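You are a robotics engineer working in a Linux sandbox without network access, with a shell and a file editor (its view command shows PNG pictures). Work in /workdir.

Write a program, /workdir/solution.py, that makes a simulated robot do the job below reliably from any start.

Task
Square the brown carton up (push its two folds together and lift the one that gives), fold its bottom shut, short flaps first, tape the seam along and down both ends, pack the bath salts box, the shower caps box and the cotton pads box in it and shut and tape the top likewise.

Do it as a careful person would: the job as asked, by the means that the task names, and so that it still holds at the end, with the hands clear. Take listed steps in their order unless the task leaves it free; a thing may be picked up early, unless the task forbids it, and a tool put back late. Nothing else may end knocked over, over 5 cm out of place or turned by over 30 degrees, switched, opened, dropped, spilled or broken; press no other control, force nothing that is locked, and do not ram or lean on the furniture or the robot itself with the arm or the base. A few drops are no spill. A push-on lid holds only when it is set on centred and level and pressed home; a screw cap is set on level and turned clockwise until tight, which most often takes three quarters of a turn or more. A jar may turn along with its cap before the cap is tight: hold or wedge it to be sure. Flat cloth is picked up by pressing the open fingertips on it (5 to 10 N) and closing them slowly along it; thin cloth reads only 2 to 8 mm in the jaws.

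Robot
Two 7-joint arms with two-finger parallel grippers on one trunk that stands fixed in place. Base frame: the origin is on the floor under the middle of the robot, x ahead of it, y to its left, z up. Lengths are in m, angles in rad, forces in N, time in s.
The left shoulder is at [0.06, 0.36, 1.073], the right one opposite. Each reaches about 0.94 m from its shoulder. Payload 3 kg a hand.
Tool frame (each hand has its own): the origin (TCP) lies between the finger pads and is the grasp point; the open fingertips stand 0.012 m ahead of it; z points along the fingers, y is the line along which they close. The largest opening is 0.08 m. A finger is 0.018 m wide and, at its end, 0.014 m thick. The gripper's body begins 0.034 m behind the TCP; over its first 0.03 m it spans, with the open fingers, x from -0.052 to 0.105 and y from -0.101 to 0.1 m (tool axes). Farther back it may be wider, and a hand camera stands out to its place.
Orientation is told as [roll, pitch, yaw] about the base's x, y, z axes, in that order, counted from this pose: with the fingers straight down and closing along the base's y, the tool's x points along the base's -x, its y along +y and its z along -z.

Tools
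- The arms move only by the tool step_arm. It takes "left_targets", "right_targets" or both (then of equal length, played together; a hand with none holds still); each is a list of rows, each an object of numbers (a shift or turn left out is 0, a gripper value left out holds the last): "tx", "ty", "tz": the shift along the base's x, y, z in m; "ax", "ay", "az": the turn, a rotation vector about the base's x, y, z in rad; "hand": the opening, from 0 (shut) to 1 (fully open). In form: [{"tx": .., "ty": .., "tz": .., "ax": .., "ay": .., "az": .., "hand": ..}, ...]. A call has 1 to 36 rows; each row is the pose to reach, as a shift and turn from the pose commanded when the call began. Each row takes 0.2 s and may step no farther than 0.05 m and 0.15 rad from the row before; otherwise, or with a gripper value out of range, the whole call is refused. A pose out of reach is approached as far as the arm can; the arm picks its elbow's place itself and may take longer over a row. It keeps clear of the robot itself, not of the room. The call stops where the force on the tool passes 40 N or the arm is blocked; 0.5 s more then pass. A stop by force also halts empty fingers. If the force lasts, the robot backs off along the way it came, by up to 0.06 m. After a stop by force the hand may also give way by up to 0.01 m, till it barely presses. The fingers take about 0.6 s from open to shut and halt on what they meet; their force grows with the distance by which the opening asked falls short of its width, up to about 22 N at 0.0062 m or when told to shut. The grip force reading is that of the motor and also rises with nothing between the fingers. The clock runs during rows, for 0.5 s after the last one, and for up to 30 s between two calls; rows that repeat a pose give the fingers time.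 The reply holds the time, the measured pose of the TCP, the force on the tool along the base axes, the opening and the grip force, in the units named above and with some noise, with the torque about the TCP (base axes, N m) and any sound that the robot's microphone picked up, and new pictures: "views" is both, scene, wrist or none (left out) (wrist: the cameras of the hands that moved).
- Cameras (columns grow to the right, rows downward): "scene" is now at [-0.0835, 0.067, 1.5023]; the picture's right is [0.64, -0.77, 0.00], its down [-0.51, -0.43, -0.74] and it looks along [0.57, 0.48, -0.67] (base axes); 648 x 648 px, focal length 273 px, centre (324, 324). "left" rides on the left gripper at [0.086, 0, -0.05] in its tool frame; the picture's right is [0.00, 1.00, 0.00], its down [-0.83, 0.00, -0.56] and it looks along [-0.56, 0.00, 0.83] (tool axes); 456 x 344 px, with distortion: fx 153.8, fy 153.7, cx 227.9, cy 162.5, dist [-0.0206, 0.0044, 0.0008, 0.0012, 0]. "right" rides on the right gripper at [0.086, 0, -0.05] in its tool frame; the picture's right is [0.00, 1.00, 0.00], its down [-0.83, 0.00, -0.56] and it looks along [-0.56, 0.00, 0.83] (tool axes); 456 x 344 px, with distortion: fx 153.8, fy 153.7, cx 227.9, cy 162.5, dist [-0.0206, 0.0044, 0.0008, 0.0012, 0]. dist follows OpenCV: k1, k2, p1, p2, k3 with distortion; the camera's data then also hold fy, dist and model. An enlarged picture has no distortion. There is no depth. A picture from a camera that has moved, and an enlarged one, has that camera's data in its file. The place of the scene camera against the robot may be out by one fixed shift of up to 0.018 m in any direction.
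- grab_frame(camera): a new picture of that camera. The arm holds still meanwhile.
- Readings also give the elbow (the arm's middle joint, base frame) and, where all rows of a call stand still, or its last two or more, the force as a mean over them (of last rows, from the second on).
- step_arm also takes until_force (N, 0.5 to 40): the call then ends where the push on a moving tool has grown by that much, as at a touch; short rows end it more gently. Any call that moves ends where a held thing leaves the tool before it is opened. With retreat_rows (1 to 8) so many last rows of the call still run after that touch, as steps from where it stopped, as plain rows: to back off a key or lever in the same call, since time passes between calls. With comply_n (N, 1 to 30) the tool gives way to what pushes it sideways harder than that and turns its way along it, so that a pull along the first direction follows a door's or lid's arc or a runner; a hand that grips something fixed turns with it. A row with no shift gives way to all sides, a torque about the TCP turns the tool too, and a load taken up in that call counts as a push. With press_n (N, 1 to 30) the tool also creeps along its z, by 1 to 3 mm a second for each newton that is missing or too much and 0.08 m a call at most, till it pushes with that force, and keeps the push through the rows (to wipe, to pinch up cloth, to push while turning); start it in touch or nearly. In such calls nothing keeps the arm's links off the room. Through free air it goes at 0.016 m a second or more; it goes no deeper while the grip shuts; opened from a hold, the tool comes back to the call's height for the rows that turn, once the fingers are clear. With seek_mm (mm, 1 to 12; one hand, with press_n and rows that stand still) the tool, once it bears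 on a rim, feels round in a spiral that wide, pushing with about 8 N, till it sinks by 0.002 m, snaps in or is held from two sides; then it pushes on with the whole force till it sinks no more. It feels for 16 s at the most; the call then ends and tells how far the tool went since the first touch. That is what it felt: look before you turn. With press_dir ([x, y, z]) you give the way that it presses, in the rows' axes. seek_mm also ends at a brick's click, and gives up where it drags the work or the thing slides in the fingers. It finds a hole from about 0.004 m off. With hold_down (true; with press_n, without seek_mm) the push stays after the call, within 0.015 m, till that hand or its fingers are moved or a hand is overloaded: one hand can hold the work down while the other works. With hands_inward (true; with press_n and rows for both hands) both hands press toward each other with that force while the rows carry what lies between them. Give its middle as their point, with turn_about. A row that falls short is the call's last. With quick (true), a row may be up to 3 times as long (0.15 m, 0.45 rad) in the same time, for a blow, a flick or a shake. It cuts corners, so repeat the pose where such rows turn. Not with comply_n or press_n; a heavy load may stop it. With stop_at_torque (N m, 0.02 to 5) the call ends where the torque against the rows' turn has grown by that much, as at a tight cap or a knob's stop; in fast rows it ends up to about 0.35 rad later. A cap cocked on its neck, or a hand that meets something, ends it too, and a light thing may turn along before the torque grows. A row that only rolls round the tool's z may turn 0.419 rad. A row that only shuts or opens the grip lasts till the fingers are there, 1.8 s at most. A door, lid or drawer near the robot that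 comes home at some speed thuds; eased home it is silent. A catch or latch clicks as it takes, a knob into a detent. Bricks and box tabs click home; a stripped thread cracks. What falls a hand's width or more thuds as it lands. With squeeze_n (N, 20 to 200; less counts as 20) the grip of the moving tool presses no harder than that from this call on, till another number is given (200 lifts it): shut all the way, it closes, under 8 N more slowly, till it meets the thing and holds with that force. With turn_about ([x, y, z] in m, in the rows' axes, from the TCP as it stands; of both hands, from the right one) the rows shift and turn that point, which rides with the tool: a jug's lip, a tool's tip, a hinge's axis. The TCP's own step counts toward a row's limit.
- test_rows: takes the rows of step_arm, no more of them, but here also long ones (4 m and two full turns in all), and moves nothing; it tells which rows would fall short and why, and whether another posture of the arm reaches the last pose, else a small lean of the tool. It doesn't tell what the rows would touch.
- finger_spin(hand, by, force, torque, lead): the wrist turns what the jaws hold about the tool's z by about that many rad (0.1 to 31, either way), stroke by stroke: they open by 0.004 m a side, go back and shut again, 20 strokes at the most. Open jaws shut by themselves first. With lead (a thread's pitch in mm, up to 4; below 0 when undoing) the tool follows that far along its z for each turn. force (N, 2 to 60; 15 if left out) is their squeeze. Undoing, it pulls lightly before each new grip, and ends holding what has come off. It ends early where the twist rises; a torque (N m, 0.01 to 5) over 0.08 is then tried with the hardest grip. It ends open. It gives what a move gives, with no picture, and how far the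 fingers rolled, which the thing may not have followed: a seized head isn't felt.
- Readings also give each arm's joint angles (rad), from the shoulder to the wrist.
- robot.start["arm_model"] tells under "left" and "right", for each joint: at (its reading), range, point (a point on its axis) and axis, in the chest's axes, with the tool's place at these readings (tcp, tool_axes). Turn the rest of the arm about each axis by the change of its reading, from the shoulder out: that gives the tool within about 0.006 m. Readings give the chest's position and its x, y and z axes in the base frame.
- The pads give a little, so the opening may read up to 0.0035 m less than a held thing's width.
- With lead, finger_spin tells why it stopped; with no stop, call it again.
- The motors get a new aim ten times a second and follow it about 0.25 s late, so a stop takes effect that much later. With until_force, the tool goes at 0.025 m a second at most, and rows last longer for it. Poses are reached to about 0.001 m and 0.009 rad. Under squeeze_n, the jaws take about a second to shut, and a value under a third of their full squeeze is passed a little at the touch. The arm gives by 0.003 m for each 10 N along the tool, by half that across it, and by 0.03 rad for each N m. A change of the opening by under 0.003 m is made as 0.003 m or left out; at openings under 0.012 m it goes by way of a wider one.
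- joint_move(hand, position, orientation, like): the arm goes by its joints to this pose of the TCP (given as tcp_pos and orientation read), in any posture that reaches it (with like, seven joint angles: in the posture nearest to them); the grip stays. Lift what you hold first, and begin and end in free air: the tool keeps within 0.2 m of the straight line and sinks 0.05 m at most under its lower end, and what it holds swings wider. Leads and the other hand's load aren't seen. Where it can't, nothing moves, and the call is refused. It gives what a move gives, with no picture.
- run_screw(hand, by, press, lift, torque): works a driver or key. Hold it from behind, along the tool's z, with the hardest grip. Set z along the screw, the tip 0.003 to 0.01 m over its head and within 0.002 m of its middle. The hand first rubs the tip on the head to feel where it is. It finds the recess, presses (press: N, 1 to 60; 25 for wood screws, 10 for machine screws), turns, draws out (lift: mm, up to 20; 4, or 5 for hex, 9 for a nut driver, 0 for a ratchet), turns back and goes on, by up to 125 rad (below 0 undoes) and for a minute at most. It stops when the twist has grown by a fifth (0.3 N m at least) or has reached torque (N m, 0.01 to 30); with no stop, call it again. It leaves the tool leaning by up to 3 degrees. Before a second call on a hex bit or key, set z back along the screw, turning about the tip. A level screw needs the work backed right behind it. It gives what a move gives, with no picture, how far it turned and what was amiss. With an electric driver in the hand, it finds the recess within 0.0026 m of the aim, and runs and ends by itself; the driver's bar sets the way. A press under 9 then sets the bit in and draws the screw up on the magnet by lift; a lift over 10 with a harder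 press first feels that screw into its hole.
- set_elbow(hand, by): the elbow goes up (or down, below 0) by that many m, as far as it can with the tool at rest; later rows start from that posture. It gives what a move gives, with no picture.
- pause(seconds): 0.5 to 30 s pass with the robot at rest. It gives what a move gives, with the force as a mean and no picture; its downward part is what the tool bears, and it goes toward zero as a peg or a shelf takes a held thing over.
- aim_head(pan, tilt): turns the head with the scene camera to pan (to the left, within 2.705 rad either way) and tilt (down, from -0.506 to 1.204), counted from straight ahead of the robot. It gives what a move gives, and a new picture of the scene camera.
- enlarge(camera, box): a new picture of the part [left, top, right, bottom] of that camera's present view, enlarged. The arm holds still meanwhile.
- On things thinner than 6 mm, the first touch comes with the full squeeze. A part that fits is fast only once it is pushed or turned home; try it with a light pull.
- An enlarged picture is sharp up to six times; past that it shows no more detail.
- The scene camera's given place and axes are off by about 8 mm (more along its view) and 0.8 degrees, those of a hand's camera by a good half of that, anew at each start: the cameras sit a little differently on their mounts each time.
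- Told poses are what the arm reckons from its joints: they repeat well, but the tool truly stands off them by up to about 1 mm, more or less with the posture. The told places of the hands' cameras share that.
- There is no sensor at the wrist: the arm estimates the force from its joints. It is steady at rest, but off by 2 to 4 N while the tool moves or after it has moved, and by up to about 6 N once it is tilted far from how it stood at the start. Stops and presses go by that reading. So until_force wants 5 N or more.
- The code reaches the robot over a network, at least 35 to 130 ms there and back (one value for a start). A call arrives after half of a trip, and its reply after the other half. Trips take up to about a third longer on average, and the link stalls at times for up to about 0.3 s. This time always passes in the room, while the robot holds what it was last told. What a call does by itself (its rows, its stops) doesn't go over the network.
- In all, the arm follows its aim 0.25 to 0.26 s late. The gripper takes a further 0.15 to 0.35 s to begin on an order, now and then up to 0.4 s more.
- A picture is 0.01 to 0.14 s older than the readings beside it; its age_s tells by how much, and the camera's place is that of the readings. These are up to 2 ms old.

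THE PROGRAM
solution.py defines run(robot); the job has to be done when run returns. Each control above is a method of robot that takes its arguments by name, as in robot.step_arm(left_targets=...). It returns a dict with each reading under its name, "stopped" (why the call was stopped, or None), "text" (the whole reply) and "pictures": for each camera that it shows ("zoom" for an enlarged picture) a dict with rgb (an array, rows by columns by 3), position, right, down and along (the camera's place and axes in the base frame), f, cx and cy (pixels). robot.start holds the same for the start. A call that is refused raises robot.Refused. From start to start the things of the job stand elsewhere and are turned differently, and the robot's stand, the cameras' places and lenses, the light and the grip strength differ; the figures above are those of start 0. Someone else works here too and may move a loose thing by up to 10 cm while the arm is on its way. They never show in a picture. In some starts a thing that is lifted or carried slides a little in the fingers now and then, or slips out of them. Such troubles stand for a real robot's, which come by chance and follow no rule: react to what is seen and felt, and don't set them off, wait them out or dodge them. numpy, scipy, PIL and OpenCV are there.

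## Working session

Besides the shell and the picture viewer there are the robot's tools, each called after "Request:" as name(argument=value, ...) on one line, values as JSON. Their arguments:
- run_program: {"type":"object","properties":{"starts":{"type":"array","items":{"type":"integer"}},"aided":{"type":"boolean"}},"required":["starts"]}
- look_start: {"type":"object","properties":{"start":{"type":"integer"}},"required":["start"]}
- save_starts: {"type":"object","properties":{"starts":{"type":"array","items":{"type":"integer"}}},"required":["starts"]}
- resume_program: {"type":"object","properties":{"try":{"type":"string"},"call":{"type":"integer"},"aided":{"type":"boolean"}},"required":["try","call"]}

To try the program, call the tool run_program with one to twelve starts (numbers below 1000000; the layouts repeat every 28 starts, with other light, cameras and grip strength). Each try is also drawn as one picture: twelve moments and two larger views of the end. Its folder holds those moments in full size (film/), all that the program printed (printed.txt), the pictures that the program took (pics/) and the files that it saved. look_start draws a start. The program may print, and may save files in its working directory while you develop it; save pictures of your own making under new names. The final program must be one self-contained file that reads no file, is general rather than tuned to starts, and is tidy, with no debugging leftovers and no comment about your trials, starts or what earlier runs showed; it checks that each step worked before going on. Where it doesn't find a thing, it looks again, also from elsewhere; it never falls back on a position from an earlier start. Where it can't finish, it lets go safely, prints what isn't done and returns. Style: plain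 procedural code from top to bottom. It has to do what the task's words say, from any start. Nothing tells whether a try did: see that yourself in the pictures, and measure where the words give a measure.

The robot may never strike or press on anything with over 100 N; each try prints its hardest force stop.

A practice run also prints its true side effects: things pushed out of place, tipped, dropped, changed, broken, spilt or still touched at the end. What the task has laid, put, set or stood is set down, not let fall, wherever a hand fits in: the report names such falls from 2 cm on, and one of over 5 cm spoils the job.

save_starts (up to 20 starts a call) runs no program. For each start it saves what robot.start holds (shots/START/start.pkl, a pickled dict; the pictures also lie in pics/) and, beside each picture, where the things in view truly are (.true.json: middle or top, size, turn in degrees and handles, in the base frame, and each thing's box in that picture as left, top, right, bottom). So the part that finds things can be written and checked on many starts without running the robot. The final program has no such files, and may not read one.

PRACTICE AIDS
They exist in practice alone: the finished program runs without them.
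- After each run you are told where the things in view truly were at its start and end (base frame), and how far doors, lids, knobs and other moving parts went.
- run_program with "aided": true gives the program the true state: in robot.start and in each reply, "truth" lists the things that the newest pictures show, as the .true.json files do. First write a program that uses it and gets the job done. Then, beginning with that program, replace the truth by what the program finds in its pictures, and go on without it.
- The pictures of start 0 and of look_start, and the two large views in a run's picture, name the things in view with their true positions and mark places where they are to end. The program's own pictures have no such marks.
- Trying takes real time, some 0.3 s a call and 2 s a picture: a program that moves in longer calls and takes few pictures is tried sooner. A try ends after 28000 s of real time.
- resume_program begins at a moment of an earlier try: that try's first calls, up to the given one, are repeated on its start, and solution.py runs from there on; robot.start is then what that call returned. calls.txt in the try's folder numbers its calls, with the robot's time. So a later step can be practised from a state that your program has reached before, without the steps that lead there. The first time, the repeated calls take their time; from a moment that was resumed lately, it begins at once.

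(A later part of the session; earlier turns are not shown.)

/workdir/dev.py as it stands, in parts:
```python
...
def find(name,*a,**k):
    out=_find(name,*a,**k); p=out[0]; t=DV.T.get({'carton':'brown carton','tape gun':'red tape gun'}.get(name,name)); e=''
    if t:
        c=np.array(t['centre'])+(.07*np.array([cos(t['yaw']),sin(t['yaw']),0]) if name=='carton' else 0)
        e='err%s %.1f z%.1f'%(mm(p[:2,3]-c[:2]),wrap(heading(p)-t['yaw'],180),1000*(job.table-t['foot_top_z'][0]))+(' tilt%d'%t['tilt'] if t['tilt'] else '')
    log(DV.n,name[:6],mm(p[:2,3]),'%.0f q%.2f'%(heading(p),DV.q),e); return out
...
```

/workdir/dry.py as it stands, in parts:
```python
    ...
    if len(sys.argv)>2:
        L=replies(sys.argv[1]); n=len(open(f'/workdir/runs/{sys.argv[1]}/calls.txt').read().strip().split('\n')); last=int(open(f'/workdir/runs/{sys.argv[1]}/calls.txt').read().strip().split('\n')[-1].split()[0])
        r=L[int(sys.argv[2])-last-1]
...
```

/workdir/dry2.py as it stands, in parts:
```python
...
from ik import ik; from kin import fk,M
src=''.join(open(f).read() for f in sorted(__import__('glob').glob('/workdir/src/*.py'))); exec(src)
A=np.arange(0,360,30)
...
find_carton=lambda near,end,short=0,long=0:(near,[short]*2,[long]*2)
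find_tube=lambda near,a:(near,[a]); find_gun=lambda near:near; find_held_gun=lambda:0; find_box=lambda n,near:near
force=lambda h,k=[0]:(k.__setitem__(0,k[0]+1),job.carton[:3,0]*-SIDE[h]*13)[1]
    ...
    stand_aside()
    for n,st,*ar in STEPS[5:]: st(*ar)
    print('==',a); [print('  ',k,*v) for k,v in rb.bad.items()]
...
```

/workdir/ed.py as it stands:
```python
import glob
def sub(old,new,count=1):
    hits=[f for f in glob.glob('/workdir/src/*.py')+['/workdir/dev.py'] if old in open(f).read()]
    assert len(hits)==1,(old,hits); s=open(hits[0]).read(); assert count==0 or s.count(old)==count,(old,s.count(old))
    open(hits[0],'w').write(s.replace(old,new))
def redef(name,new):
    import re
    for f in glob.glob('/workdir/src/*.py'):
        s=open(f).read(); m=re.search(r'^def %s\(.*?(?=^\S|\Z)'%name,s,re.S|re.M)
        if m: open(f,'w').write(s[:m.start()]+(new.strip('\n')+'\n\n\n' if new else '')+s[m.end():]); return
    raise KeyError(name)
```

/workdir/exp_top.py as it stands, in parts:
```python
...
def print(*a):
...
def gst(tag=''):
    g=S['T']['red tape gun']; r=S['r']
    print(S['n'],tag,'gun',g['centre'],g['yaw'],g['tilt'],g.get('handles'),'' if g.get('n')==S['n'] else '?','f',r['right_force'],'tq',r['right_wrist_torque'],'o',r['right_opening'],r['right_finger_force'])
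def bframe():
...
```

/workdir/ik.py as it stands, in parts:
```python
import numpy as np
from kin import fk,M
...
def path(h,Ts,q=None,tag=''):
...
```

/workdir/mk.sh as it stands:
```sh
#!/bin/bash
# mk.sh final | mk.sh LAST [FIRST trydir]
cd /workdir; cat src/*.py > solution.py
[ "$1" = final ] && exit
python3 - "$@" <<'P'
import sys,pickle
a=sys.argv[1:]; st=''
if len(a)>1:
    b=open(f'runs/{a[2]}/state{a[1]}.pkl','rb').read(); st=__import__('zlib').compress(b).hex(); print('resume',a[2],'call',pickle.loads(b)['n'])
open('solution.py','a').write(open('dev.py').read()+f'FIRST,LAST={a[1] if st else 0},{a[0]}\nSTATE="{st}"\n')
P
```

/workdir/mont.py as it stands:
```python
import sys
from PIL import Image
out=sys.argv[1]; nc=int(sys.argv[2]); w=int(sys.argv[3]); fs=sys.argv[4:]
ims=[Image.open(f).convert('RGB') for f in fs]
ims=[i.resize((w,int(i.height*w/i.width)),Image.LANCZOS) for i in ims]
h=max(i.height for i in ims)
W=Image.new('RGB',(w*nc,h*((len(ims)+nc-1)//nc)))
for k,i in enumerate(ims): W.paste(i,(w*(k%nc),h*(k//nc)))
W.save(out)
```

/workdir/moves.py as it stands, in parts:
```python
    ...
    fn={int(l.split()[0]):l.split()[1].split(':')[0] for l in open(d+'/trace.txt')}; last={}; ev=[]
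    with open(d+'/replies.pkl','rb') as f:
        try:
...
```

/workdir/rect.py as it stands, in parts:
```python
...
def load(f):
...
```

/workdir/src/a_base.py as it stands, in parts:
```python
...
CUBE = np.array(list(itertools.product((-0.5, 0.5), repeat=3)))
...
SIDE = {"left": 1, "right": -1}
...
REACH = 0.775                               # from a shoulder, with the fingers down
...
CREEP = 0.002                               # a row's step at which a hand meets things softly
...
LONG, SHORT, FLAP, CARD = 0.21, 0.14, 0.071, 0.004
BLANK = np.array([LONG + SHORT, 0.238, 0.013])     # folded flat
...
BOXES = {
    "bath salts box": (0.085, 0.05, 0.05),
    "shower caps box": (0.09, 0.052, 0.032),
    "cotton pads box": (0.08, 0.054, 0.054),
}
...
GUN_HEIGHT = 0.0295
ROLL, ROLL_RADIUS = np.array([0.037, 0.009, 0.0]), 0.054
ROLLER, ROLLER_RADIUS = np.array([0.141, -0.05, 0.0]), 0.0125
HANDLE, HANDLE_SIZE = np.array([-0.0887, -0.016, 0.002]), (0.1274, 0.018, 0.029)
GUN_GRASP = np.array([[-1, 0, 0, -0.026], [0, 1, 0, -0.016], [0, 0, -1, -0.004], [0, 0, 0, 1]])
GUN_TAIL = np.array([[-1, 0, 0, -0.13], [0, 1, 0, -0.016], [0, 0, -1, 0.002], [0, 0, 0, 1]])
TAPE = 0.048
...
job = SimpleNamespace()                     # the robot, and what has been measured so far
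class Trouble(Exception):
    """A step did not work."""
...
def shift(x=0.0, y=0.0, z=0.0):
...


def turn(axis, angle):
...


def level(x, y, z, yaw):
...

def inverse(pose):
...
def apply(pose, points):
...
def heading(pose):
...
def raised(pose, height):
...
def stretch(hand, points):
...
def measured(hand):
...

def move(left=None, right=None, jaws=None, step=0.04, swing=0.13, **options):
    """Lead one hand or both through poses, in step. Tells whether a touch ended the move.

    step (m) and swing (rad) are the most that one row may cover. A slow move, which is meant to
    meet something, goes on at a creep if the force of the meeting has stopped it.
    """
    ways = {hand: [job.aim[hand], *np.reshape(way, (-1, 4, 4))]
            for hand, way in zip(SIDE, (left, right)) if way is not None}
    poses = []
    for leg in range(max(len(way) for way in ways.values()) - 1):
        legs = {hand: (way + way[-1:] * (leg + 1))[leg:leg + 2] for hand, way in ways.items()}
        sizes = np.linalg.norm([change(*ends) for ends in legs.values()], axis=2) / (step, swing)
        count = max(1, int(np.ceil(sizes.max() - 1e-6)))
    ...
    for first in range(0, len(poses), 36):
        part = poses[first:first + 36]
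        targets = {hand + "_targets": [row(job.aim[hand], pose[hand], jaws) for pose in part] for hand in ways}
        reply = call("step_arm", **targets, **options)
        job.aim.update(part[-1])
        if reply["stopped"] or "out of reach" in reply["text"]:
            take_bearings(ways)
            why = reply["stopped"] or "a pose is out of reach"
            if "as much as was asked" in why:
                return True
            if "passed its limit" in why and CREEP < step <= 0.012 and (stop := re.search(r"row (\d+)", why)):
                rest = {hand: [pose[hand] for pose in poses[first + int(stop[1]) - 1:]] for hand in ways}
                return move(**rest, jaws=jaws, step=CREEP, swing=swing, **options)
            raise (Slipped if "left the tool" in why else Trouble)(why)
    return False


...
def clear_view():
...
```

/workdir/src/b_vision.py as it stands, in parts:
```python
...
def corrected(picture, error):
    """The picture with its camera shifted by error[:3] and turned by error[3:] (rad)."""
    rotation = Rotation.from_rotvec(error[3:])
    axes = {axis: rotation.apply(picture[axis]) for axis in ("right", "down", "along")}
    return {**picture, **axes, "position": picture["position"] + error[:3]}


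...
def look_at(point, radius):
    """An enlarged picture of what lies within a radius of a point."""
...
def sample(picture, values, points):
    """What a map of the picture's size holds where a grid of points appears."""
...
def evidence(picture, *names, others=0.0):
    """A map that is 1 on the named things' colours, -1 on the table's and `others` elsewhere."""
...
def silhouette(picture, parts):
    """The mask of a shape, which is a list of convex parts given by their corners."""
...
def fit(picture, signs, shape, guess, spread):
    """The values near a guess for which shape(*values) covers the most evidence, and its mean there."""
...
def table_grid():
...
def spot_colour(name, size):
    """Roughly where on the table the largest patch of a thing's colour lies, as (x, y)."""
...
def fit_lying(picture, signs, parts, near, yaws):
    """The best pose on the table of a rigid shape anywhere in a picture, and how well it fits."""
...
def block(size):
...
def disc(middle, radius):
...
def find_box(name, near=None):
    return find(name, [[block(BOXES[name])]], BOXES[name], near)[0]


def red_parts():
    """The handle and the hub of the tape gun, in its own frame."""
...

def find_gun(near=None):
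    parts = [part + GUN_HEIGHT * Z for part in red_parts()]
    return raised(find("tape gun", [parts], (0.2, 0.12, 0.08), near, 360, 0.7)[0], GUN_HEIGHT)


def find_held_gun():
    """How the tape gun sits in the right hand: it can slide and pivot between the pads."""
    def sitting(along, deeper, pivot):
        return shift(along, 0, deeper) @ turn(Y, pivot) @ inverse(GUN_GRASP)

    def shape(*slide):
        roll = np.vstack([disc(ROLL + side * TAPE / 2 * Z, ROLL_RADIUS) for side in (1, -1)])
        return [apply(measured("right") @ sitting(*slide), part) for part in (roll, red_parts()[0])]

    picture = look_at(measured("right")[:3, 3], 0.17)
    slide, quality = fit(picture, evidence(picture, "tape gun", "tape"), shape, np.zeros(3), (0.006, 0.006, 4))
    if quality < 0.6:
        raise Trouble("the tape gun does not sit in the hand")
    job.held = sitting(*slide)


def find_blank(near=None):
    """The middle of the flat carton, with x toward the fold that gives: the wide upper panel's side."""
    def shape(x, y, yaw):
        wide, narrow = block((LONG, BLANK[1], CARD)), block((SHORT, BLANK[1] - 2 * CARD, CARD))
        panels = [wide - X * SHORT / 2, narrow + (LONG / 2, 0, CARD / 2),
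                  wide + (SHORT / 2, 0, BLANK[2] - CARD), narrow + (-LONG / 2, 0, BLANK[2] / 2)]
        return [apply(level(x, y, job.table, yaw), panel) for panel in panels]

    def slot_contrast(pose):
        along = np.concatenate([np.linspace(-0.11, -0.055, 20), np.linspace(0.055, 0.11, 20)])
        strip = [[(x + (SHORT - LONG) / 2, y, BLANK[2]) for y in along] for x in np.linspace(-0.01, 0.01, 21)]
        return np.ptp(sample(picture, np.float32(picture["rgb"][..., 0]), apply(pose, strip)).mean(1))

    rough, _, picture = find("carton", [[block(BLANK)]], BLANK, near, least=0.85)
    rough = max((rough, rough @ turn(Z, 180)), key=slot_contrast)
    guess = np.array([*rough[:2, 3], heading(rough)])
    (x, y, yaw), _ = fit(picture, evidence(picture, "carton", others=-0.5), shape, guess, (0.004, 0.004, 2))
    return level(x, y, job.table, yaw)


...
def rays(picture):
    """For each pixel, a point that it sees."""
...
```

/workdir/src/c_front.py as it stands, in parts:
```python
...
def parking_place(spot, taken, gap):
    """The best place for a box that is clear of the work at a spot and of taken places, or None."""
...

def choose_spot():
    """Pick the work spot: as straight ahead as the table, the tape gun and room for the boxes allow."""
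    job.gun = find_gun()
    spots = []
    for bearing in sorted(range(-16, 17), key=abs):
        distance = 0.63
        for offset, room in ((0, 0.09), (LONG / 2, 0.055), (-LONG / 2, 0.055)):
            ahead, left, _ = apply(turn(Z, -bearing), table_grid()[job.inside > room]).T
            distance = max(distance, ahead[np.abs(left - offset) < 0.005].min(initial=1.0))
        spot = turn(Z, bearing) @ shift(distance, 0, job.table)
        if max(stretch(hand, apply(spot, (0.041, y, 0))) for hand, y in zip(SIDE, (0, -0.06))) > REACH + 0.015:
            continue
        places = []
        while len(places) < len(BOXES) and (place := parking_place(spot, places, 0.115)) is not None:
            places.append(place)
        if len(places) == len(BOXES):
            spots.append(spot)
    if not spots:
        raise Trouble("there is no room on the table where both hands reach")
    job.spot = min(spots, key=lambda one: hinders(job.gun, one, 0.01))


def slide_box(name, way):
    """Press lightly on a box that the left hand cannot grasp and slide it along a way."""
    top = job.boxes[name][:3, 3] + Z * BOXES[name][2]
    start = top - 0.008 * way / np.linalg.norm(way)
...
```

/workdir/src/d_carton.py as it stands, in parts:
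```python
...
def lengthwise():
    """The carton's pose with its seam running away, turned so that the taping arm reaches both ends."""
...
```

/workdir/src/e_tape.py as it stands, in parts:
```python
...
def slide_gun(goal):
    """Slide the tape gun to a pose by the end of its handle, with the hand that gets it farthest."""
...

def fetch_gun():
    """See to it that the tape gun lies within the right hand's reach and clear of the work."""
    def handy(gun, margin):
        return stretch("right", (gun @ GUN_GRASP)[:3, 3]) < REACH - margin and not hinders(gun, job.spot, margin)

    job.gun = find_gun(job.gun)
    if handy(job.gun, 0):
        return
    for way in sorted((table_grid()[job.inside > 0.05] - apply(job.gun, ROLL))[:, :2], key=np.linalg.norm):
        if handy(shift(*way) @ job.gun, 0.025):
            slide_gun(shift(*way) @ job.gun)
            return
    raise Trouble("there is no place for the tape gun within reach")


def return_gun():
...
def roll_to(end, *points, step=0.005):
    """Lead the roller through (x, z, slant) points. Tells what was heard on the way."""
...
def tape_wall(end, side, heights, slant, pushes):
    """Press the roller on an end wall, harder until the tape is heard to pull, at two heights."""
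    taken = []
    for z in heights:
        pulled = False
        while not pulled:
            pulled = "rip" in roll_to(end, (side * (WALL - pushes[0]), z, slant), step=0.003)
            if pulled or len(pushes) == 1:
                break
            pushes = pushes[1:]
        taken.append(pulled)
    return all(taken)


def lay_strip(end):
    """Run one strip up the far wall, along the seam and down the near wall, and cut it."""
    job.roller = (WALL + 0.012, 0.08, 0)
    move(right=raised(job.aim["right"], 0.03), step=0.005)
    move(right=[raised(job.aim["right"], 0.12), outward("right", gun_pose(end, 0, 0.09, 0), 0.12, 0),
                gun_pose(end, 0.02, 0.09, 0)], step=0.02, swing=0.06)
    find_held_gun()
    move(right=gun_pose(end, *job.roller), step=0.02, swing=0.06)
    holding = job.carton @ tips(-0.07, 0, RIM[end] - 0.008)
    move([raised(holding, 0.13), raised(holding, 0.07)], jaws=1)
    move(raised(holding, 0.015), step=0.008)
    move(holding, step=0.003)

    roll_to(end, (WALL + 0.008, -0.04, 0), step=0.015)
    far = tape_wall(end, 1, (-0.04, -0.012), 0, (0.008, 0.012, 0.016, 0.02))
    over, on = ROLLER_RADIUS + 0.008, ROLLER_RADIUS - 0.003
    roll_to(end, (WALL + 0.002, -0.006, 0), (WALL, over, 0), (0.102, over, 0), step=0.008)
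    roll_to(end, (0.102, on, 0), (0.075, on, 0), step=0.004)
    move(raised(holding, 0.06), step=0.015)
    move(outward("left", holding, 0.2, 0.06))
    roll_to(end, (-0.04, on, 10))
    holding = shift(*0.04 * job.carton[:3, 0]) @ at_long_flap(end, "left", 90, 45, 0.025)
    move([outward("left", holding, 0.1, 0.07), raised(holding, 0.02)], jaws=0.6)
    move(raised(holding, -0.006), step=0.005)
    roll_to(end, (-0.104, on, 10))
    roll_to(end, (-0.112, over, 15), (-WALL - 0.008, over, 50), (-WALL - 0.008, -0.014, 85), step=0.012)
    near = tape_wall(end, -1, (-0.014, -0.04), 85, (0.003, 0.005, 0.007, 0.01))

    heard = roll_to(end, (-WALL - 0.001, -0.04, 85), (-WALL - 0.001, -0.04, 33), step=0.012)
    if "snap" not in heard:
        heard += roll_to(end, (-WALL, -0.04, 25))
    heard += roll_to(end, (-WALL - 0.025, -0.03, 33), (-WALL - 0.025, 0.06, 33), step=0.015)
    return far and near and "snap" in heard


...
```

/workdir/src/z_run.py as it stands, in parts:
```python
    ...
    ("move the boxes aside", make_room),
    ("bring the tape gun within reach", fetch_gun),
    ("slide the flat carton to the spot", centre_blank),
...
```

View /workdir/pics/m.png

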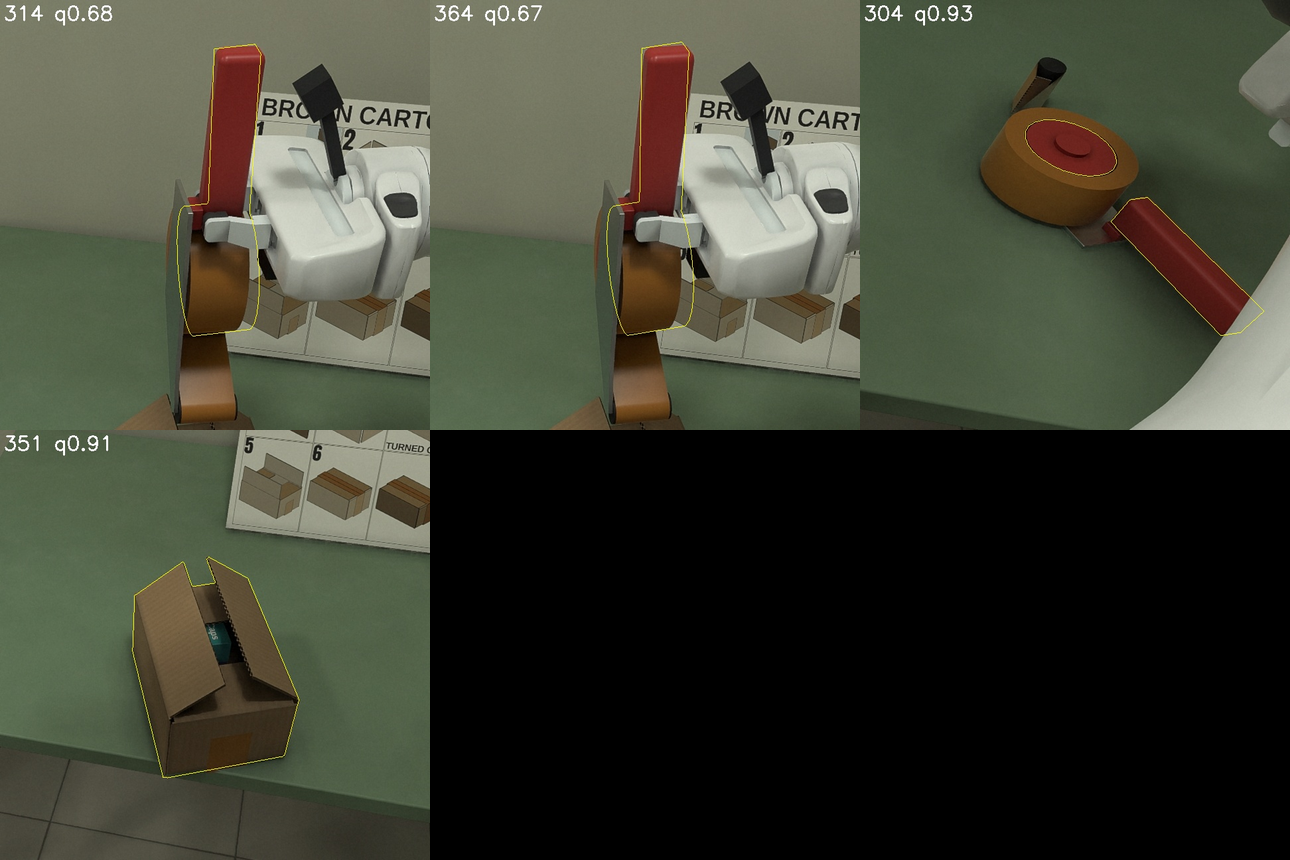

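```bash
cd /workdir && cat > off.py <<'E'
# offline helpers: tries(), zoom(dir,n), replies(dir), state(dir)
import glob,json,pickle,os,sys,numpy as np,cv2
exec(''.join(open(f).read() for f in sorted(glob.glob('/workdir/src/*.py'))))
def replies(d):
    R={}
    with open(d+'/replies.pkl','rb') as f:
        while 1:
            try: r=pickle.load(f); R[r['n']]=r
            except EOFError: return R
def state(d):
    f=max(glob.glob(d+'/state*.pkl'),key=lambda s:int(s.split('state')[1][:-4])); vars(job).clear(); vars(job).update(pickle.load(open(f,'rb')))
def zoom(d,n):
    ns=[int(l.split()[0]) for l in open(d+'/calls.txt') if l.split()[-1]=='enlarge']
    f=sorted(glob.glob(d+'/pics/*_zoom.png'))[ns.index(n)]; j=json.load(open(f[:-3]+'json'))
    p={k:np.array(j[k],float) for k in('position','right','down','along')}; p.update({k:j[k] for k in('f','cx','cy')}); p['rgb']=cv2.imread(f)[...,::-1].copy()
    return corrected(p,job.camera_error)
E
cat > /tmp/h.py <<'E'
import sys; sys.path.insert(0,'/workdir')
from off import *
D=[]
for d in sorted(glob.glob('runs/05[015]_*')):
    if not os.path.exists(d+'/state8.pkl'): continue
    R=replies(d); state(d)
    for f in sorted(glob.glob(d+'/fit_*.jpg')):
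        n=int(f[-7:-4]); r=R[n]
        if .018<r['right_opening']<.025 and r['right_finger_force']>15:
            job.reading=r; D.append((d[5:],n,zoom(d,n),measured('right'),r['truth']['red tape gun'],dict(vars(job))))
pickle.dump(D,open('/tmp/held.pkl','wb')); print(len(D),D[0][4])
for d,n,p,H,t,J in D: print(d,n,(1000*apply(inverse(H@inverse(GUN_GRASP)),t['centre'])).round(),end='; ')
E
python3 /tmp/h.py
```

```text
28 {'name': 'red tape gun', 'centre': [0.704, 0.011, 1.135], 'size': [0.307, 0.125, 0.058], 'yaw': 84.0, 'tilt': 90, 'foot_top_z': [0.981, 1.288], 'handles': [[0.687, 0.01, 1.228]]}
050_start23 131 [-0.  2. -1.]; 050_start23 272 [ 0.  1. -1.]; 050_start27 125 [ 2.  2. -0.]; 050_start6 144 [ 2.  1. -0.]; 050_start6 286 [ 2.  1. -0.]; 050_start9 156 [ 2.  1. -1.]; 050_start9 308 [ 3.  1. -1.]; 051_start27 130 [ 2.  1. -0.]; 051_start3 145 [2. 1. 0.]; 051_start3 292 [ 2.  2. -1.]; 051_start7 150 [ 1.  2. -1.]; 051_start7 300 [ 2.  1. -0.]; 051_start8 160 [ 1.  1. -0.]; 051_start8 308 [ 1.  1. -1.]; 055_start1 163 [ 2.  1. -1.]; 055_start15 179 [ 1.  3. -1.]; 055_start15 324 [ 2.  2. -1.]; 055_start19 159 [2. 2. 0.]; 055_start19 307 [ 2.  0. -1.]; 055_start2 174 [ 1.  1. -1.]; 055_start2 327 [ 10.   2. -23.]; 055_start26 158 [ 2.  2. -0.]; 055_start26 304 [ 2.  1. -1.]; 055_start27 137 [2. 1. 0.]; 055_start27 284 [ 2.  1. -0.]; 055_start5 162 [ 2.  1. -1.]; 055_start5 314 [ 2.  1. -1.]; 055_start5 364 [ 2.  2. -0.]; 
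```

```bash
cd /workdir && cat > /tmp/h2.py <<'E'
import sys; sys.path.insert(0,'/workdir')
from off import *
D=pickle.load(open('/tmp/held.pkl','rb'))
cyl=lambda c,r:np.vstack([disc(c+s*TAPE/2*Z,r) for s in(1,-1)])
roll,roller,handle=cyl(ROLL,ROLL_RADIUS),cyl(ROLLER,ROLLER_RADIUS),red_parts()[0]
sit=lambda a,d,p:shift(a,0,d)@turn(Y,p)@inverse(GUN_GRASP)
V={'old':([roll,handle],0,0),'mask':([roll,handle],0,1),'h+r':([roller,handle],-1,1),'handle':([handle],-1,0),'all':([roll,roller,handle],-1,1)}
for k,(parts,o,m) in V.items():
    E=[];Q=[]
    for i,(d,n,p,H,t,J) in enumerate(D):
        vars(job).update(J); s=evidence(p,'tape gun',*['tape']*(k!='handle'),others=o)
        if m: s*=1-sample(job.overview,job.backdrop,rays(p))
        sh=lambda *v:[apply(H@sit(*v),q) for q in parts]
        v,q=fit(p,s,sh,np.zeros(3),(.006,.006,4))
        G=inverse(H@inverse(GUN_GRASP)); c,h=apply(G,t['centre']),apply(G,t['handles'][0])
        e=apply(GUN_GRASP@sit(*v),ROLLER)-ROLLER-c; E.append(1000*e[[0,2]]); Q.append(q)
        if k=='h+r' and i in(0,20,26,15):
            im=p['rgb'].copy(); cv2.drawContours(im,cv2.findContours(silhouette(p,sh(*v)),1,1)[0],-1,(255,255,0),1); cv2.imwrite('/tmp/h%d.png'%i,im[...,::-1])
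            print(d,n,'handle-centre',(1000*(h-c)).round(1))
    E=np.array(E); print(k,'q %.2f'%min(Q),'along',np.percentile(E[:,0],(0,50,100)).round(1),'lateral',E[:,1].round().astype(int).tolist())
E
python3 /tmp/h2.py && python3 mont.py pics/m.png 4 400 /tmp/h0.png /tmp/h20.png /tmp/h26.png /tmp/h15.png
```

```text
old q 0.67 along [-2.3  0.9  2.2] lateral [1, 0, -8, -3, -4, -6, -5, -8, 2, 2, 0, 1, 1, 2, 0, -6, -6, 1, 2, -2, 8, -1, 0, -9, -11, 1, 17, 22]
mask q 0.52 along [-25.4   0.6   2.2] lateral [1, 0, -8, -3, -4, -6, -6, -8, 3, 3, 1, -1, 1, 2, 0, -6, -6, 1, 1, -2, 8, -1, -1, -9, -13, 0, 17, 22]
050_start23 131 handle-centre [-93.  -17.    0.8]
055_start15 179 handle-centre [-93.  -17.7   2.5]
055_start2 327 handle-centre [-93.  -18.   -1.9]
055_start5 314 handle-centre [-94.  -17.2   1.2]
h+r q 0.58 along [-0.3  0.8 13.3] lateral [0, -1, -6, -3, -2, -4, -4, -7, 1, 2, 0, -1, 0, 1, -1, -2, -5, 1, 0, -4, 1, -1, -1, -8, -5, -1, -3, -2]
handle q 0.82 along [-0.2  0.5  2.2] lateral [0, -1, -7, -2, -3, -6, -6, -8, -4, -6, -2, -1, 0, 2, -5, -6, -6, -3, -2, -5, 0, -4, -4, -8, -10, -3, -4, -3]
all q 0.29 along [ 0.3 11.5 18. ] lateral [2, 1, -6, -4, -6, -6, -5, -6, 3, 3, 1, 0, 1, 2, 1, -5, -6, 1, 1, 0, 7, 1, 0, -7, -6, 2, 0, 2]
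```

```bash
cd /workdir && cat > /tmp/h3.py <<'E'
import sys; sys.path.insert(0,'/workdir')
from off import *
D=pickle.load(open('/tmp/held.pkl','rb'))
sit=lambda a,d,p:shift(a,0,d)@turn(Y,p)@inverse(GUN_GRASP)
for size in ((.1274,.018,.029),(.1274,.02,.032),(.1274,.018,.026)):
    E=[]
    for i,(d,n,p,H,t,J) in enumerate(D):
        vars(job).update(J); s=evidence(p,'tape gun',others=-1)
        sh=lambda *v:[apply(H@sit(*v),HANDLE+CUBE*size)]
        v,q=fit(p,s,sh,np.zeros(3),(.006,.006,4))
        G=inverse(H@inverse(GUN_GRASP)); c,h=apply(G,t['centre']),apply(G,t['handles'][0])
        E.append((1000*(apply(GUN_GRASP@sit(*v),HANDLE)-h)[2],v[2]*10,q*100))
        if size[2]==.029 and i in(0,20,24,7):
            im=p['rgb'].copy(); im[s>0]//=2; m=silhouette(p,sh(*v)); cv2.drawContours(im,cv2.findContours(m,1,1)[0],-1,(255,255,0),1); x,y,w,hh=cv2.boundingRect(m); cv2.imwrite('/tmp/h%d.png'%i,im[max(y-25,0):y+295,x-50:x+150,::-1])
    print(size); print(np.array(E).T.round().astype(int).tolist())
E
python3 /tmp/h3.py && python3 mont.py pics/m.png 4 300 /tmp/h0.png /tmp/h20.png /tmp/h24.png /tmp/h7.png
```

```text
(0.1274, 0.018, 0.029)
[[0, 0, -2, -1, 0, 0, -1, -1, -1, 0, 1, 0, 1, 1, 1, 0, 0, 0, 0, 1, 1, 0, 0, -2, -2, 1, 0, 0], [-2, 1, 9, 3, 4, 11, 10, 11, 2, 9, 6, 3, -4, -8, 12, 15, 12, 2, 1, 14, -7, 5, 6, 13, 18, 5, 8, 3], [82, 83, 82, 84, 85, 86, 88, 82, 82, 83, 85, 85, 86, 86, 83, 85, 87, 85, 85, 84, 92, 83, 84, 82, 83, 85, 85, 88]]
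(0.1274, 0.02, 0.032)
[[0, 0, -2, -1, -1, -1, -1, -1, 0, 0, 0, 0, 0, 0, -1, -1, 0, 0, 0, -1, 0, 0, 0, -2, -2, -1, -2, -1], [7, 14, 29, 18, 17, 25, 26, 31, 6, 1, 6, 10, 8, 4, 10, 28, 28, 2, 6, 15, 0, 11, 16, 36, 36, 7, 9, 2], [79, 80, 67, 76, 76, 76, 75, 67, 79, 81, 83, 83, 85, 85, 79, 75, 74, 84, 84, 71, 78, 79, 80, 67, 68, 70, 71, 73]]
(0.1274, 0.018, 0.026)
[[0, 1, -1, 0, 0, 0, -1, -1, -1, -1, 1, 0, 1, 2, 2, 0, 0, 1, 0, 0, 0, 0, 0, -1, -1, 0, -1, 0], [-1, 1, -2, -8, -10, -3, -4, 0, 1, 29, -15, -18, -21, -9, 11, 4, 3, -21, -21, 25, 13, 0, -15, 3, 6, 15, 21, 17], [82, 83, 87, 84, 85, 86, 89, 88, 82, 82, 85, 85, 86, 87, 83, 86, 87, 85, 86, 84, 94, 83, 84, 87, 89, 87, 87, 88]]
```

View /workdir/pics/m.png

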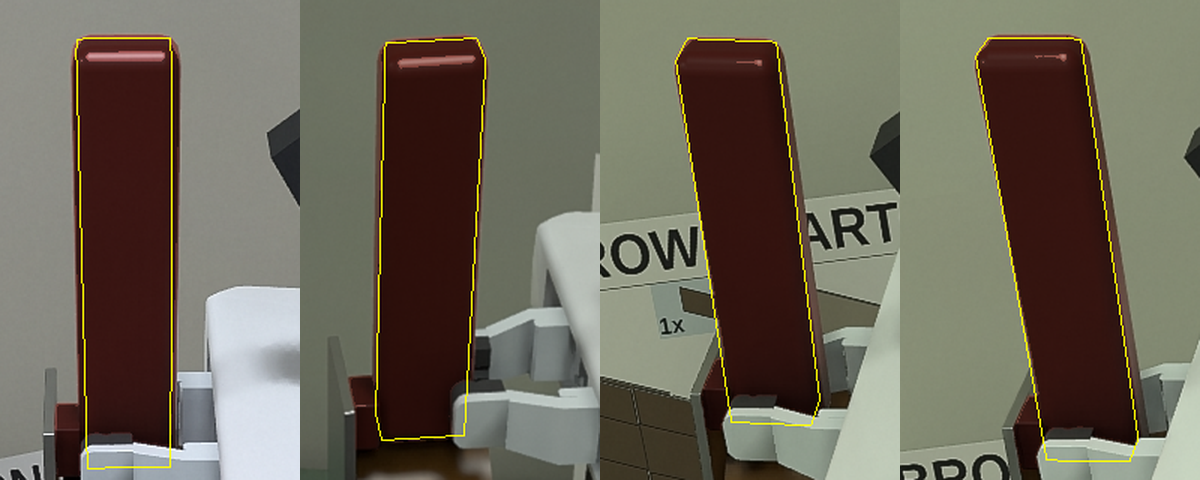

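```bash
cd /workdir && cat > /tmp/h3.py <<'E'
import sys; sys.path.insert(0,'/workdir')
from off import *
D=pickle.load(open('/tmp/held.pkl','rb'))
sit=lambda a,d,p:shift(a,0,d)@turn(Y,p)@inverse(GUN_GRASP)
for w in (.03,.032,.034):
    E=[]
    for i,(d,n,p,H,t,J) in enumerate(D):
        vars(job).update(J); s=evidence(p,'tape gun',others=-1)
        parts=[HANDLE+CUBE*(.1274,.01,.01),HANDLE-.0137*X+CUBE*(.1,.014,w)]
        sh=lambda *v:[apply(H@sit(*v),q) for q in parts]
        v,q=fit(p,s,sh,np.zeros(3),(.006,.006,4))
        G=inverse(H@inverse(GUN_GRASP)); c,h=apply(G,t['centre']),apply(G,t['handles'][0])
        e=apply(GUN_GRASP@sit(*v),ROLLER)-ROLLER-c
        E.append((1000*e[0],1000*e[2],q*100))
    print(w); print(np.array(E).T.round().astype(int).tolist())
E
python3 /tmp/h3.py
```

```text
0.03
[[2, 1, 0, 1, 0, 0, 0, 1, 0, 1, 1, 0, 1, 0, 0, 1, 1, 0, 1, 7, 9, 0, 1, 1, 0, 0, 0, 0], [-3, -4, -2, -2, -3, -6, -4, -1, -3, 0, 0, -1, -5, -1, -6, -5, -5, -2, -2, -5, 2, -1, -1, -4, -5, -1, -4, -3], [90, 91, 89, 91, 92, 93, 95, 90, 91, 91, 93, 93, 93, 94, 91, 93, 94, 93, 93, 91, 98, 91, 91, 89, 89, 92, 92, 94]]
0.032
[[2, 1, 0, 0, 0, 0, 0, 1, 1, 1, 1, 0, 1, 0, 0, 1, 1, 1, 1, 7, 9, 0, 1, 1, 0, 0, 0, 0], [-3, -4, 0, -4, -4, -1, -1, -2, -4, -2, -3, -3, -3, -2, -4, -2, -3, -3, -3, -4, -1, -5, -3, 0, -5, 2, -1, -2], [89, 89, 80, 86, 86, 86, 85, 80, 88, 89, 92, 92, 93, 93, 88, 87, 86, 93, 93, 82, 89, 89, 89, 80, 80, 83, 83, 86]]
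0.034
[[8, 1, 0, 8, 0, 0, 0, 1, 1, 1, 2, 0, 1, 0, 0, 1, 1, 1, 1, 1, 9, 7, 1, 1, 0, 0, 0, -1], [-8, -1, 0, -9, -1, -1, 0, 0, -4, 3, -2, -1, -1, -1, -2, -1, 0, -3, -1, 2, 5, 0, 0, -3, -3, -2, 4, 1], [81, 79, 71, 78, 76, 77, 76, 72, 80, 79, 84, 84, 85, 85, 78, 77, 76, 84, 84, 72, 80, 81, 79, 71, 71, 74, 75, 78]]
```

```bash
cd /workdir && sed -i 's/HANDLE+CUBE\*(.1274,.01,.01)/HANDLE+.03*X+CUBE*(.1274,.012,.012)/; s/(.03,.032,.034)/(.032,)/' /tmp/h3.py && python3 /tmp/h3.py; sed -n '/== 13/,$p' runs/055_start2/log.txt | grep -v rip | cut -c1-100; cat > /tmp/s0.py <<'E'
import sys; sys.path.insert(0,'/workdir')
from off import *
state('runs/055_start0'); ins=np.float32(job.inside)
im=cv2.cvtColor(np.uint8(np.clip(ins*1200,0,200)+50*job.top),cv2.COLOR_GRAY2BGR); g=table_grid()
for h,c in(('left',(0,0,255)),('right',(255,0,0))): im[np.abs(stretch(h,g)-REACH)<.003]=c
im[::20,::20]=(0,255,255)
cv2.imwrite('pics/m.png',cv2.resize(im[::-1,::-1],None,fx=2.5,fy=2.5,interpolation=0))
for b in (8,10,12,14,16,18,20):
    ds=[]
    for offset, room in ((0, 0.09), (LONG / 2, 0.055), (-LONG / 2, 0.055)):
        ahead, left, _ = apply(turn(Z, -b), g[ins > room]).T; ds.append(ahead[np.abs(left - offset) < 0.005].min(initial=1.0))
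    spot=turn(Z,b)@shift(max(ds)); print(b,np.round(ds,3),[stretch(h,apply(spot,(.041,y,0))).round(3) for h,y in zip(SIDE,(0,-.06))])
E
python3 /tmp/s0.py; ls runs/055_start0/pics/*scene.png | tail -1
```

```text
0.032
[[2, 1, 0, 0, 0, 0, 0, 1, 0, 1, 1, 1, 0, 0, 0, 1, 1, 1, 0, 0, 1, 7, 1, 1, 0, 0, 0, -1], [-3, -4, 1, -3, -2, -3, -1, -5, -3, -3, -3, -3, -3, -2, -4, -1, -3, -3, -3, 1, 6, -4, -3, 0, -3, -1, -2, 1], [75, 75, 65, 71, 71, 72, 70, 65, 75, 75, 77, 78, 79, 79, 74, 71, 71, 78, 78, 67, 75, 76, 75, 65, 65, 68, 68, 71]]
== 13 tape the top @314 t675
315 tape g (716,-739) 9 q0.96 err(-2,1) -0.4 z-0.7
317 tape g (716,-739) 9 q0.96 err(-2,1) -0.5 z-0.7
   [346] heard: snap
357 CARTON (632,-88) 4 q0.97 [ -3.  87.  95. 103.  84.] err(1,-1) -1.0 w93 b:89,89,90,90 t:89,88,90,
tape True held (-11,0,22,0,-43,0)
== 14 leave the tape gun where it was @358 t789
359 tape g (719,-736) 8 q0.96 err(-2,1) -0.6 z-0.7
== END @359 t789 w93 b:89,89,90,90 t:89,88,90,90
8 [0.722 0.621 0.743] [np.float64(0.759), np.float64(0.832)]
10 [0.706 0.613 0.723] [np.float64(0.729), np.float64(0.826)]
12 [0.695 0.605 0.709] [np.float64(0.704), np.float64(0.824)]
14 [0.685 0.599 0.691] [np.float64(0.676), np.float64(0.82)]
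16 [0.672 0.597 0.678] [np.float64(0.652), np.float64(0.819)]
18 [0.667 0.592 0.666] [np.float64(0.63), np.float64(0.82)]
20 [0.66  0.587 0.655] [np.float64(0.61), np.float64(0.823)]
runs/055_start0/pics/034_scene.png
```

```bash
cd /workdir && sed -i "s/s=evidence(p,'tape gun',others=-1)/s=cv2.morphologyEx(evidence(p,'tape gun',others=-1),cv2.MORPH_CLOSE,np.ones((15,1),np.uint8))/" /tmp/h3.py && python3 /tmp/h3.py; cp pics/m.png /tmp/map.png; python3 mont.py pics/m.png 2 648 /tmp/map.png runs/055_start0/pics/034_scene.png
```

```text
0.032
[[2, 1, 0, 0, 0, 0, 0, 1, 0, 1, 1, 0, 0, 0, 0, 1, 1, 1, 0, 0, 1, 0, 1, 0, 0, 0, 0, -1], [-3, -4, 1, -2, -4, -3, -1, -5, -3, -2, -3, -3, -4, -2, -4, -1, -2, -3, -3, 1, 5, -4, -3, -1, -3, -1, -2, 1], [79, 79, 65, 75, 75, 73, 71, 66, 79, 78, 80, 80, 80, 81, 78, 73, 72, 80, 81, 70, 78, 78, 79, 66, 66, 69, 69, 71]]
```

View /workdir/pics/m.png

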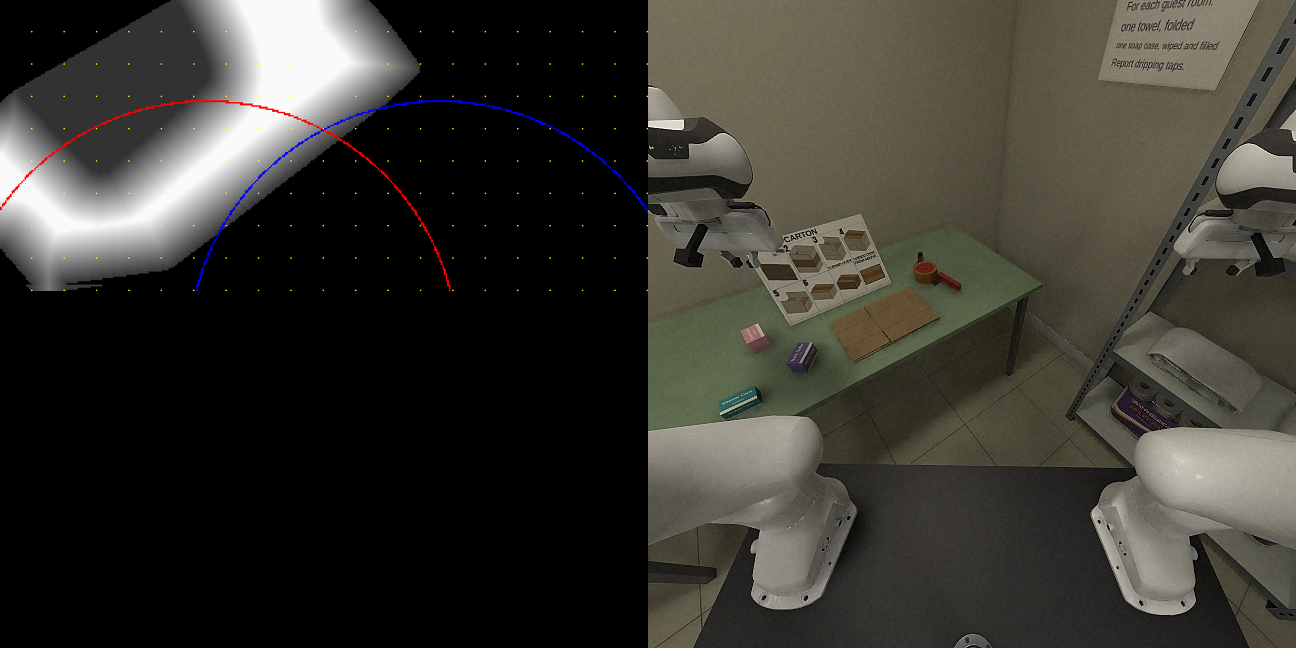

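```bash
cd /workdir && python3 - <<'E'
from ed import *
redef('find_held_gun','''
def find_held_gun():
    """How the upright tape gun sits in the right hand, told by its handle: it can slide and pivot between the pads."""
    def sitting(along, deeper, pivot):
        return shift(along, 0, deeper) @ turn(Y, pivot) @ inverse(GUN_GRASP)

    def shape(*slide):
        free_end = HANDLE - 0.0137 * X + CUBE * (0.1, 0.014, 0.032)
        core = HANDLE + 0.03 * X + CUBE * (HANDLE_SIZE[0], 0.012, 0.012)
        return [apply(measured("right") @ sitting(*slide), part) for part in (free_end, core)]

    picture = look_at(measured("right")[:3, 3], 0.17)
    signs = cv2.morphologyEx(evidence(picture, "tape gun", others=-1), cv2.MORPH_CLOSE, np.ones((15, 1), np.uint8))
    slide, quality = fit(picture, signs, shape, np.zeros(3), (0.006, 0.006, 4))
    if quality < 0.45:
        raise Trouble("the tape gun does not sit in the hand")
    job.held = sitting(*slide)
''')
redef('red_parts','')
redef('find_gun','''
def find_gun(near=None):
    """The lying tape gun, told by its red handle and hub."""
    parts = [part + GUN_HEIGHT * Z for part in (HANDLE + CUBE * HANDLE_SIZE, disc(ROLL + 0.0247 * Z, 0.037))]
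    return raised(find("tape gun", parts, (0.2, 0.12, 0.08), near, 360, 0.7)[0], GUN_HEIGHT)
''')
redef('find','''
def find(name, parts, size, near=None, period=180, least=0.35):
    """Look for a thing lying on the table: near where it was seen, then everywhere, then with the arms aside.

    Gives its pose and the picture.
    """
    for attempt in range(3):
        if attempt == 2:
            clear_view()
        middle = near[:2, 3] if near is not None and attempt == 0 else spot_colour(name, size)
        picture = look_at(np.array([*middle, job.table]), 0.1 + size[0] / 2)
        pose, quality = fit_lying(picture, evidence(picture, name), parts, middle, range(0, period, 10))
        if quality > least:
            return pose, picture
    raise Trouble(f"the {name} is not to be seen")
''')
sub("find(name, [[block(BOXES[name])]]","find(name, [block(BOXES[name])]")
sub('rough, _, picture = find("carton", [[block(BLANK)]]','rough, picture = find("carton", [block(BLANK)]')
sub("swing=0.13, **options):","swing=0.13, spare=2, **options):")
sub('''A slow move, which is meant to
    meet something, goes on at a creep if the force of the meeting has stopped it.''','''After a jolt on meeting or
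    on leaving something hard, a move goes on `spare` times.''')
sub('''            if "as much as was asked" in why:
                return True
            if "passed its limit" in why and CREEP < step <= 0.012 and (stop := re.search(r"row (\\d+)", why)):
                rest = {hand: [pose[hand] for pose in poses[first + int(stop[1]) - 1:]] for hand in ways}
                return move(**rest, jaws=jaws, step=CREEP, swing=swing, **options)
''','''            jolt = re.search(r"row (\\d+).*passed its limit", why)
            if "as much as was asked" in why or (jolt and "until_force" in options):
                return True
            meeting = step <= 0.012
            if jolt and spare and (meeting or jolt[1] == "1"):
                rest = {hand: [pose[hand] for pose in poses[first + int(jolt[1]) - 1:]] for hand in ways}
                return move(**rest, jaws=jaws, step=CREEP if meeting else step, swing=swing, spare=spare - 1, **options)
''')
redef('hinders','''
def clearance(gun, spot):
    """How far the tape gun lies outside the room where the arms pass low when they work at a spot."""
    outline = np.vstack([HANDLE + CUBE * HANDLE_SIZE, disc(ROLL, ROLL_RADIUS)])
    return (np.abs(apply(inverse(spot) @ gun, outline)[:, :2]) - (0.11, 0.34)).max(1).min()
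''')
redef('choose_spot','''
def choose_spot():
    """Pick the work spot: as straight ahead as the table, the tape gun and room for the boxes allow."""
    def nearest_spot(bearing, room):
        distance = 0.63
        for offset in (0, LONG / 2, -LONG / 2):
            ahead, left, _ = apply(turn(Z, -bearing), table_grid()[job.inside > room - abs(offset) / 3]).T
            distance = max(distance, ahead[np.abs(left - offset) < 0.005].min(initial=1.0))
        return turn(Z, bearing) @ shift(distance, 0, job.table)

    def usable(spot):
        if max(stretch("left", apply(spot, 0.041 * X)), stretch("right", apply(spot, -0.02 * Y))) > REACH + 0.015:
            return False
        places = []
        while len(places) < len(BOXES) and (place := parking_place(spot, places, 0.115)) is not None:
            places.append(place)
        return len(places) == len(BOXES)

    job.gun = find_gun()
    for room in (0.09, 0.08, 0.07):
        if spots := list(filter(usable, (nearest_spot(bearing, room) for bearing in range(-17, 18)))):
            job.spot = min(spots, key=lambda spot: (clearance(job.gun, spot) < 0.01, abs(heading(spot))))
            return
    raise Trouble("there is no room on the table where both hands reach")
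''')
redef('fetch_gun','''
def fetch_gun():
    """See to it that the tape gun lies within the right hand's reach and as clear of the work as can be."""
    def flaw(gun, margin):
        beyond = stretch("right", (gun @ GUN_GRASP)[:3, 3]) - REACH
        return 10 * max(0, beyond + margin) + max(0, margin - clearance(gun, job.spot))

    job.gun = find_gun(job.gun)
    if flaw(job.gun, 0) > 0:
        ways = table_grid()[::2, ::2][job.inside[::2, ::2] > 0.05] - apply(job.gun, ROLL)
        places = [shift(*way) @ job.gun for way in sorted(ways[:, :2], key=np.linalg.norm)]
        best = min(places, key=lambda gun: flaw(gun, 0.02))
        if flaw(best, 0.02) < flaw(job.gun, 0):
            slide_gun(best)
''')
sub('''    taken = []
''','''    taken = 0
''')
sub('''        taken.append(pulled)
    return all(taken)''','''        taken += pulled
    return taken''')
sub('harder until the tape is heard to pull, at two heights."""','harder until the tape is heard to pull. Tells at how many heights it was."""')
sub('''    roll_to(end, (0.102, on, 0), (0.075, on, 0), step=0.004)
''','''    if "rip" not in roll_to(end, (0.102, on, 0), (0.075, on, 0), step=0.004) and not far:
        return False
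''')
sub('return far and near and "snap" in heard','return far == near == 2 and "snap" in heard')
sub('down the near wall, and cut it."""','down the near wall and cut it. Tells whether it took."""')
E
sed -i 's/STEPS\[5:\]/STEPS[6:]/; s/^def check_packed.*/fetch_gun=lambda:0/' dry2.py; python3 - <<'E'
from off import *
state('runs/055_start0'); job.inside=np.float32(job.inside)
import off; off.find_gun=lambda:job.gun
choose_spot(); print(job.spot[:3,3],heading(job.spot),np.linalg.norm(job.spot[:2,3]),heading(lengthwise()))
off.find_gun=lambda n:job.gun; off.slide_gun=lambda g:print(g[:3,3],clearance(g,job.spot),[stretch(h,(g@GUN_TAIL)[:3,3]) for h in SIDE])
import time; t=time.time(); fetch_gun(); print(time.time()-t)
E
timeout 500 python3 dry2.py .657,16 .68,10 2>&1 | cut -c1-110
```

```text
== .657,16
   turn_over:1147r 0.06 [-0.6  1.7  1.3  2.  -0.  -0.  -1.7]
   turn_over:1148r 0.03 [-0.5  1.7  1.3  1.9  0.2  0.  -2. ]
   turn_over:1149r 0.08 [-0.5  1.6  1.3  1.9  0.4 -0.  -2.1]
== .68,10
{'open_blan:776r': 0.325, 'open_blan:779r': 0.325, 'open_blan:783r': 0.299, 'open_blan:787l': 0.248, 'open_blaTraceback (most recent call last):
  File "<stdin>", line 4, in <module>
  File "<string>", line 621, in choose_spot
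  File "<stdin>", line 3, in <lambda>
AttributeError: 'types.SimpleNamespace' object has no attribute 'gun'
```

```bash
cd /workdir && python3 - <<'E'
from off import *
state('runs/055_start0'); job.inside=np.float32(job.inside); job.gun=level(.943,.191,.77,48)
import off; off.find_gun=lambda:job.gun
choose_spot(); print(job.spot[:3,3],heading(job.spot),np.linalg.norm(job.spot[:2,3]),heading(lengthwise()))
off.find_gun=lambda n:job.gun; off.slide_gun=lambda g:print(g[:3,3],clearance(g,job.spot),[stretch(h,(g@GUN_TAIL)[:3,3]) for h in SIDE])
import time; t=time.time(); fetch_gun(); print(time.time()-t)
E
./mk.sh 14
```

```text
[0.67889248 0.14430305 0.7417    ] 12.0 0.6940593466004636 -13.0
[0.46193047 0.30648147 0.77      ] -0.009845658979688407 [np.float64(0.36426328104209493), np.float64(0.647678599658682)]
0.15987634658813477
```

```bash
cd /workdir && python3 - <<'E'
from ed import *
sub('''        ways = table_grid()[::2, ::2][job.inside[::2, ::2] > 0.05] - apply(job.gun, ROLL)
''','''        on_right = apply(inverse(job.spot), table_grid())[..., 1] < 0
        ways = table_grid()[on_right & (job.inside > 0.04)][::3] - apply(job.gun, ROLL)
''')
sub('''stretch("right", apply(spot, -0.02 * Y))) > REACH + 0.015:''','''stretch("right", spot[:3, 3])) > REACH + 0.015:''')
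E
python3 - <<'E'
from off import *
state('runs/055_start0'); job.inside=np.float32(job.inside); job.gun=level(.943,.191,.77,48)
import off; off.find_gun=lambda:job.gun
choose_spot(); print(job.spot[:3,3],heading(job.spot),np.linalg.norm(job.spot[:2,3]),heading(lengthwise()))
off.find_gun=lambda n:job.gun; off.slide_gun=lambda g:print(g[:3,3],clearance(g,job.spot),[stretch(h,(g@GUN_TAIL)[:3,3]) for h in SIDE])
fetch_gun()
for b,r in((14,.672),(16,.66),(18,.65)): job.spot=turn(Z,b)@shift(r,0,job.table); print(b,stretch('right',job.spot[:3,3]),job.inside[int((job.spot[0,3]-.25)/.005+.5),int((job.spot[1,3]+1)/.005+.5)]); fetch_gun()
E
```

```text
[0.66830792 0.14205323 0.7417    ] 12.0 0.6832383121390367 -13.0
[ 0.79193047 -0.12351853  0.77      ] -0.07335499006813857 [np.float64(0.8834674979730914), np.float64(0.6694136617332462)]
14 0.7896776827288758 0.07989502
[ 0.79193047 -0.13851853  0.77      ] -0.0658342552319004 [np.float64(0.89356858914425), np.float64(0.6666818236951746)]
16 0.7897157369369837 0.0769043
[ 0.79693047 -0.14351853  0.77      ] -0.04644467989930623 [np.float64(0.9006339412375777), np.float64(0.6707766592908634)]
18 0.7912885346676353 0.07702637
[ 0.79693047 -0.14351853  0.77      ] -0.03285703703622954 [np.float64(0.9006339412375777), np.float64(0.6707766592908634)]
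```

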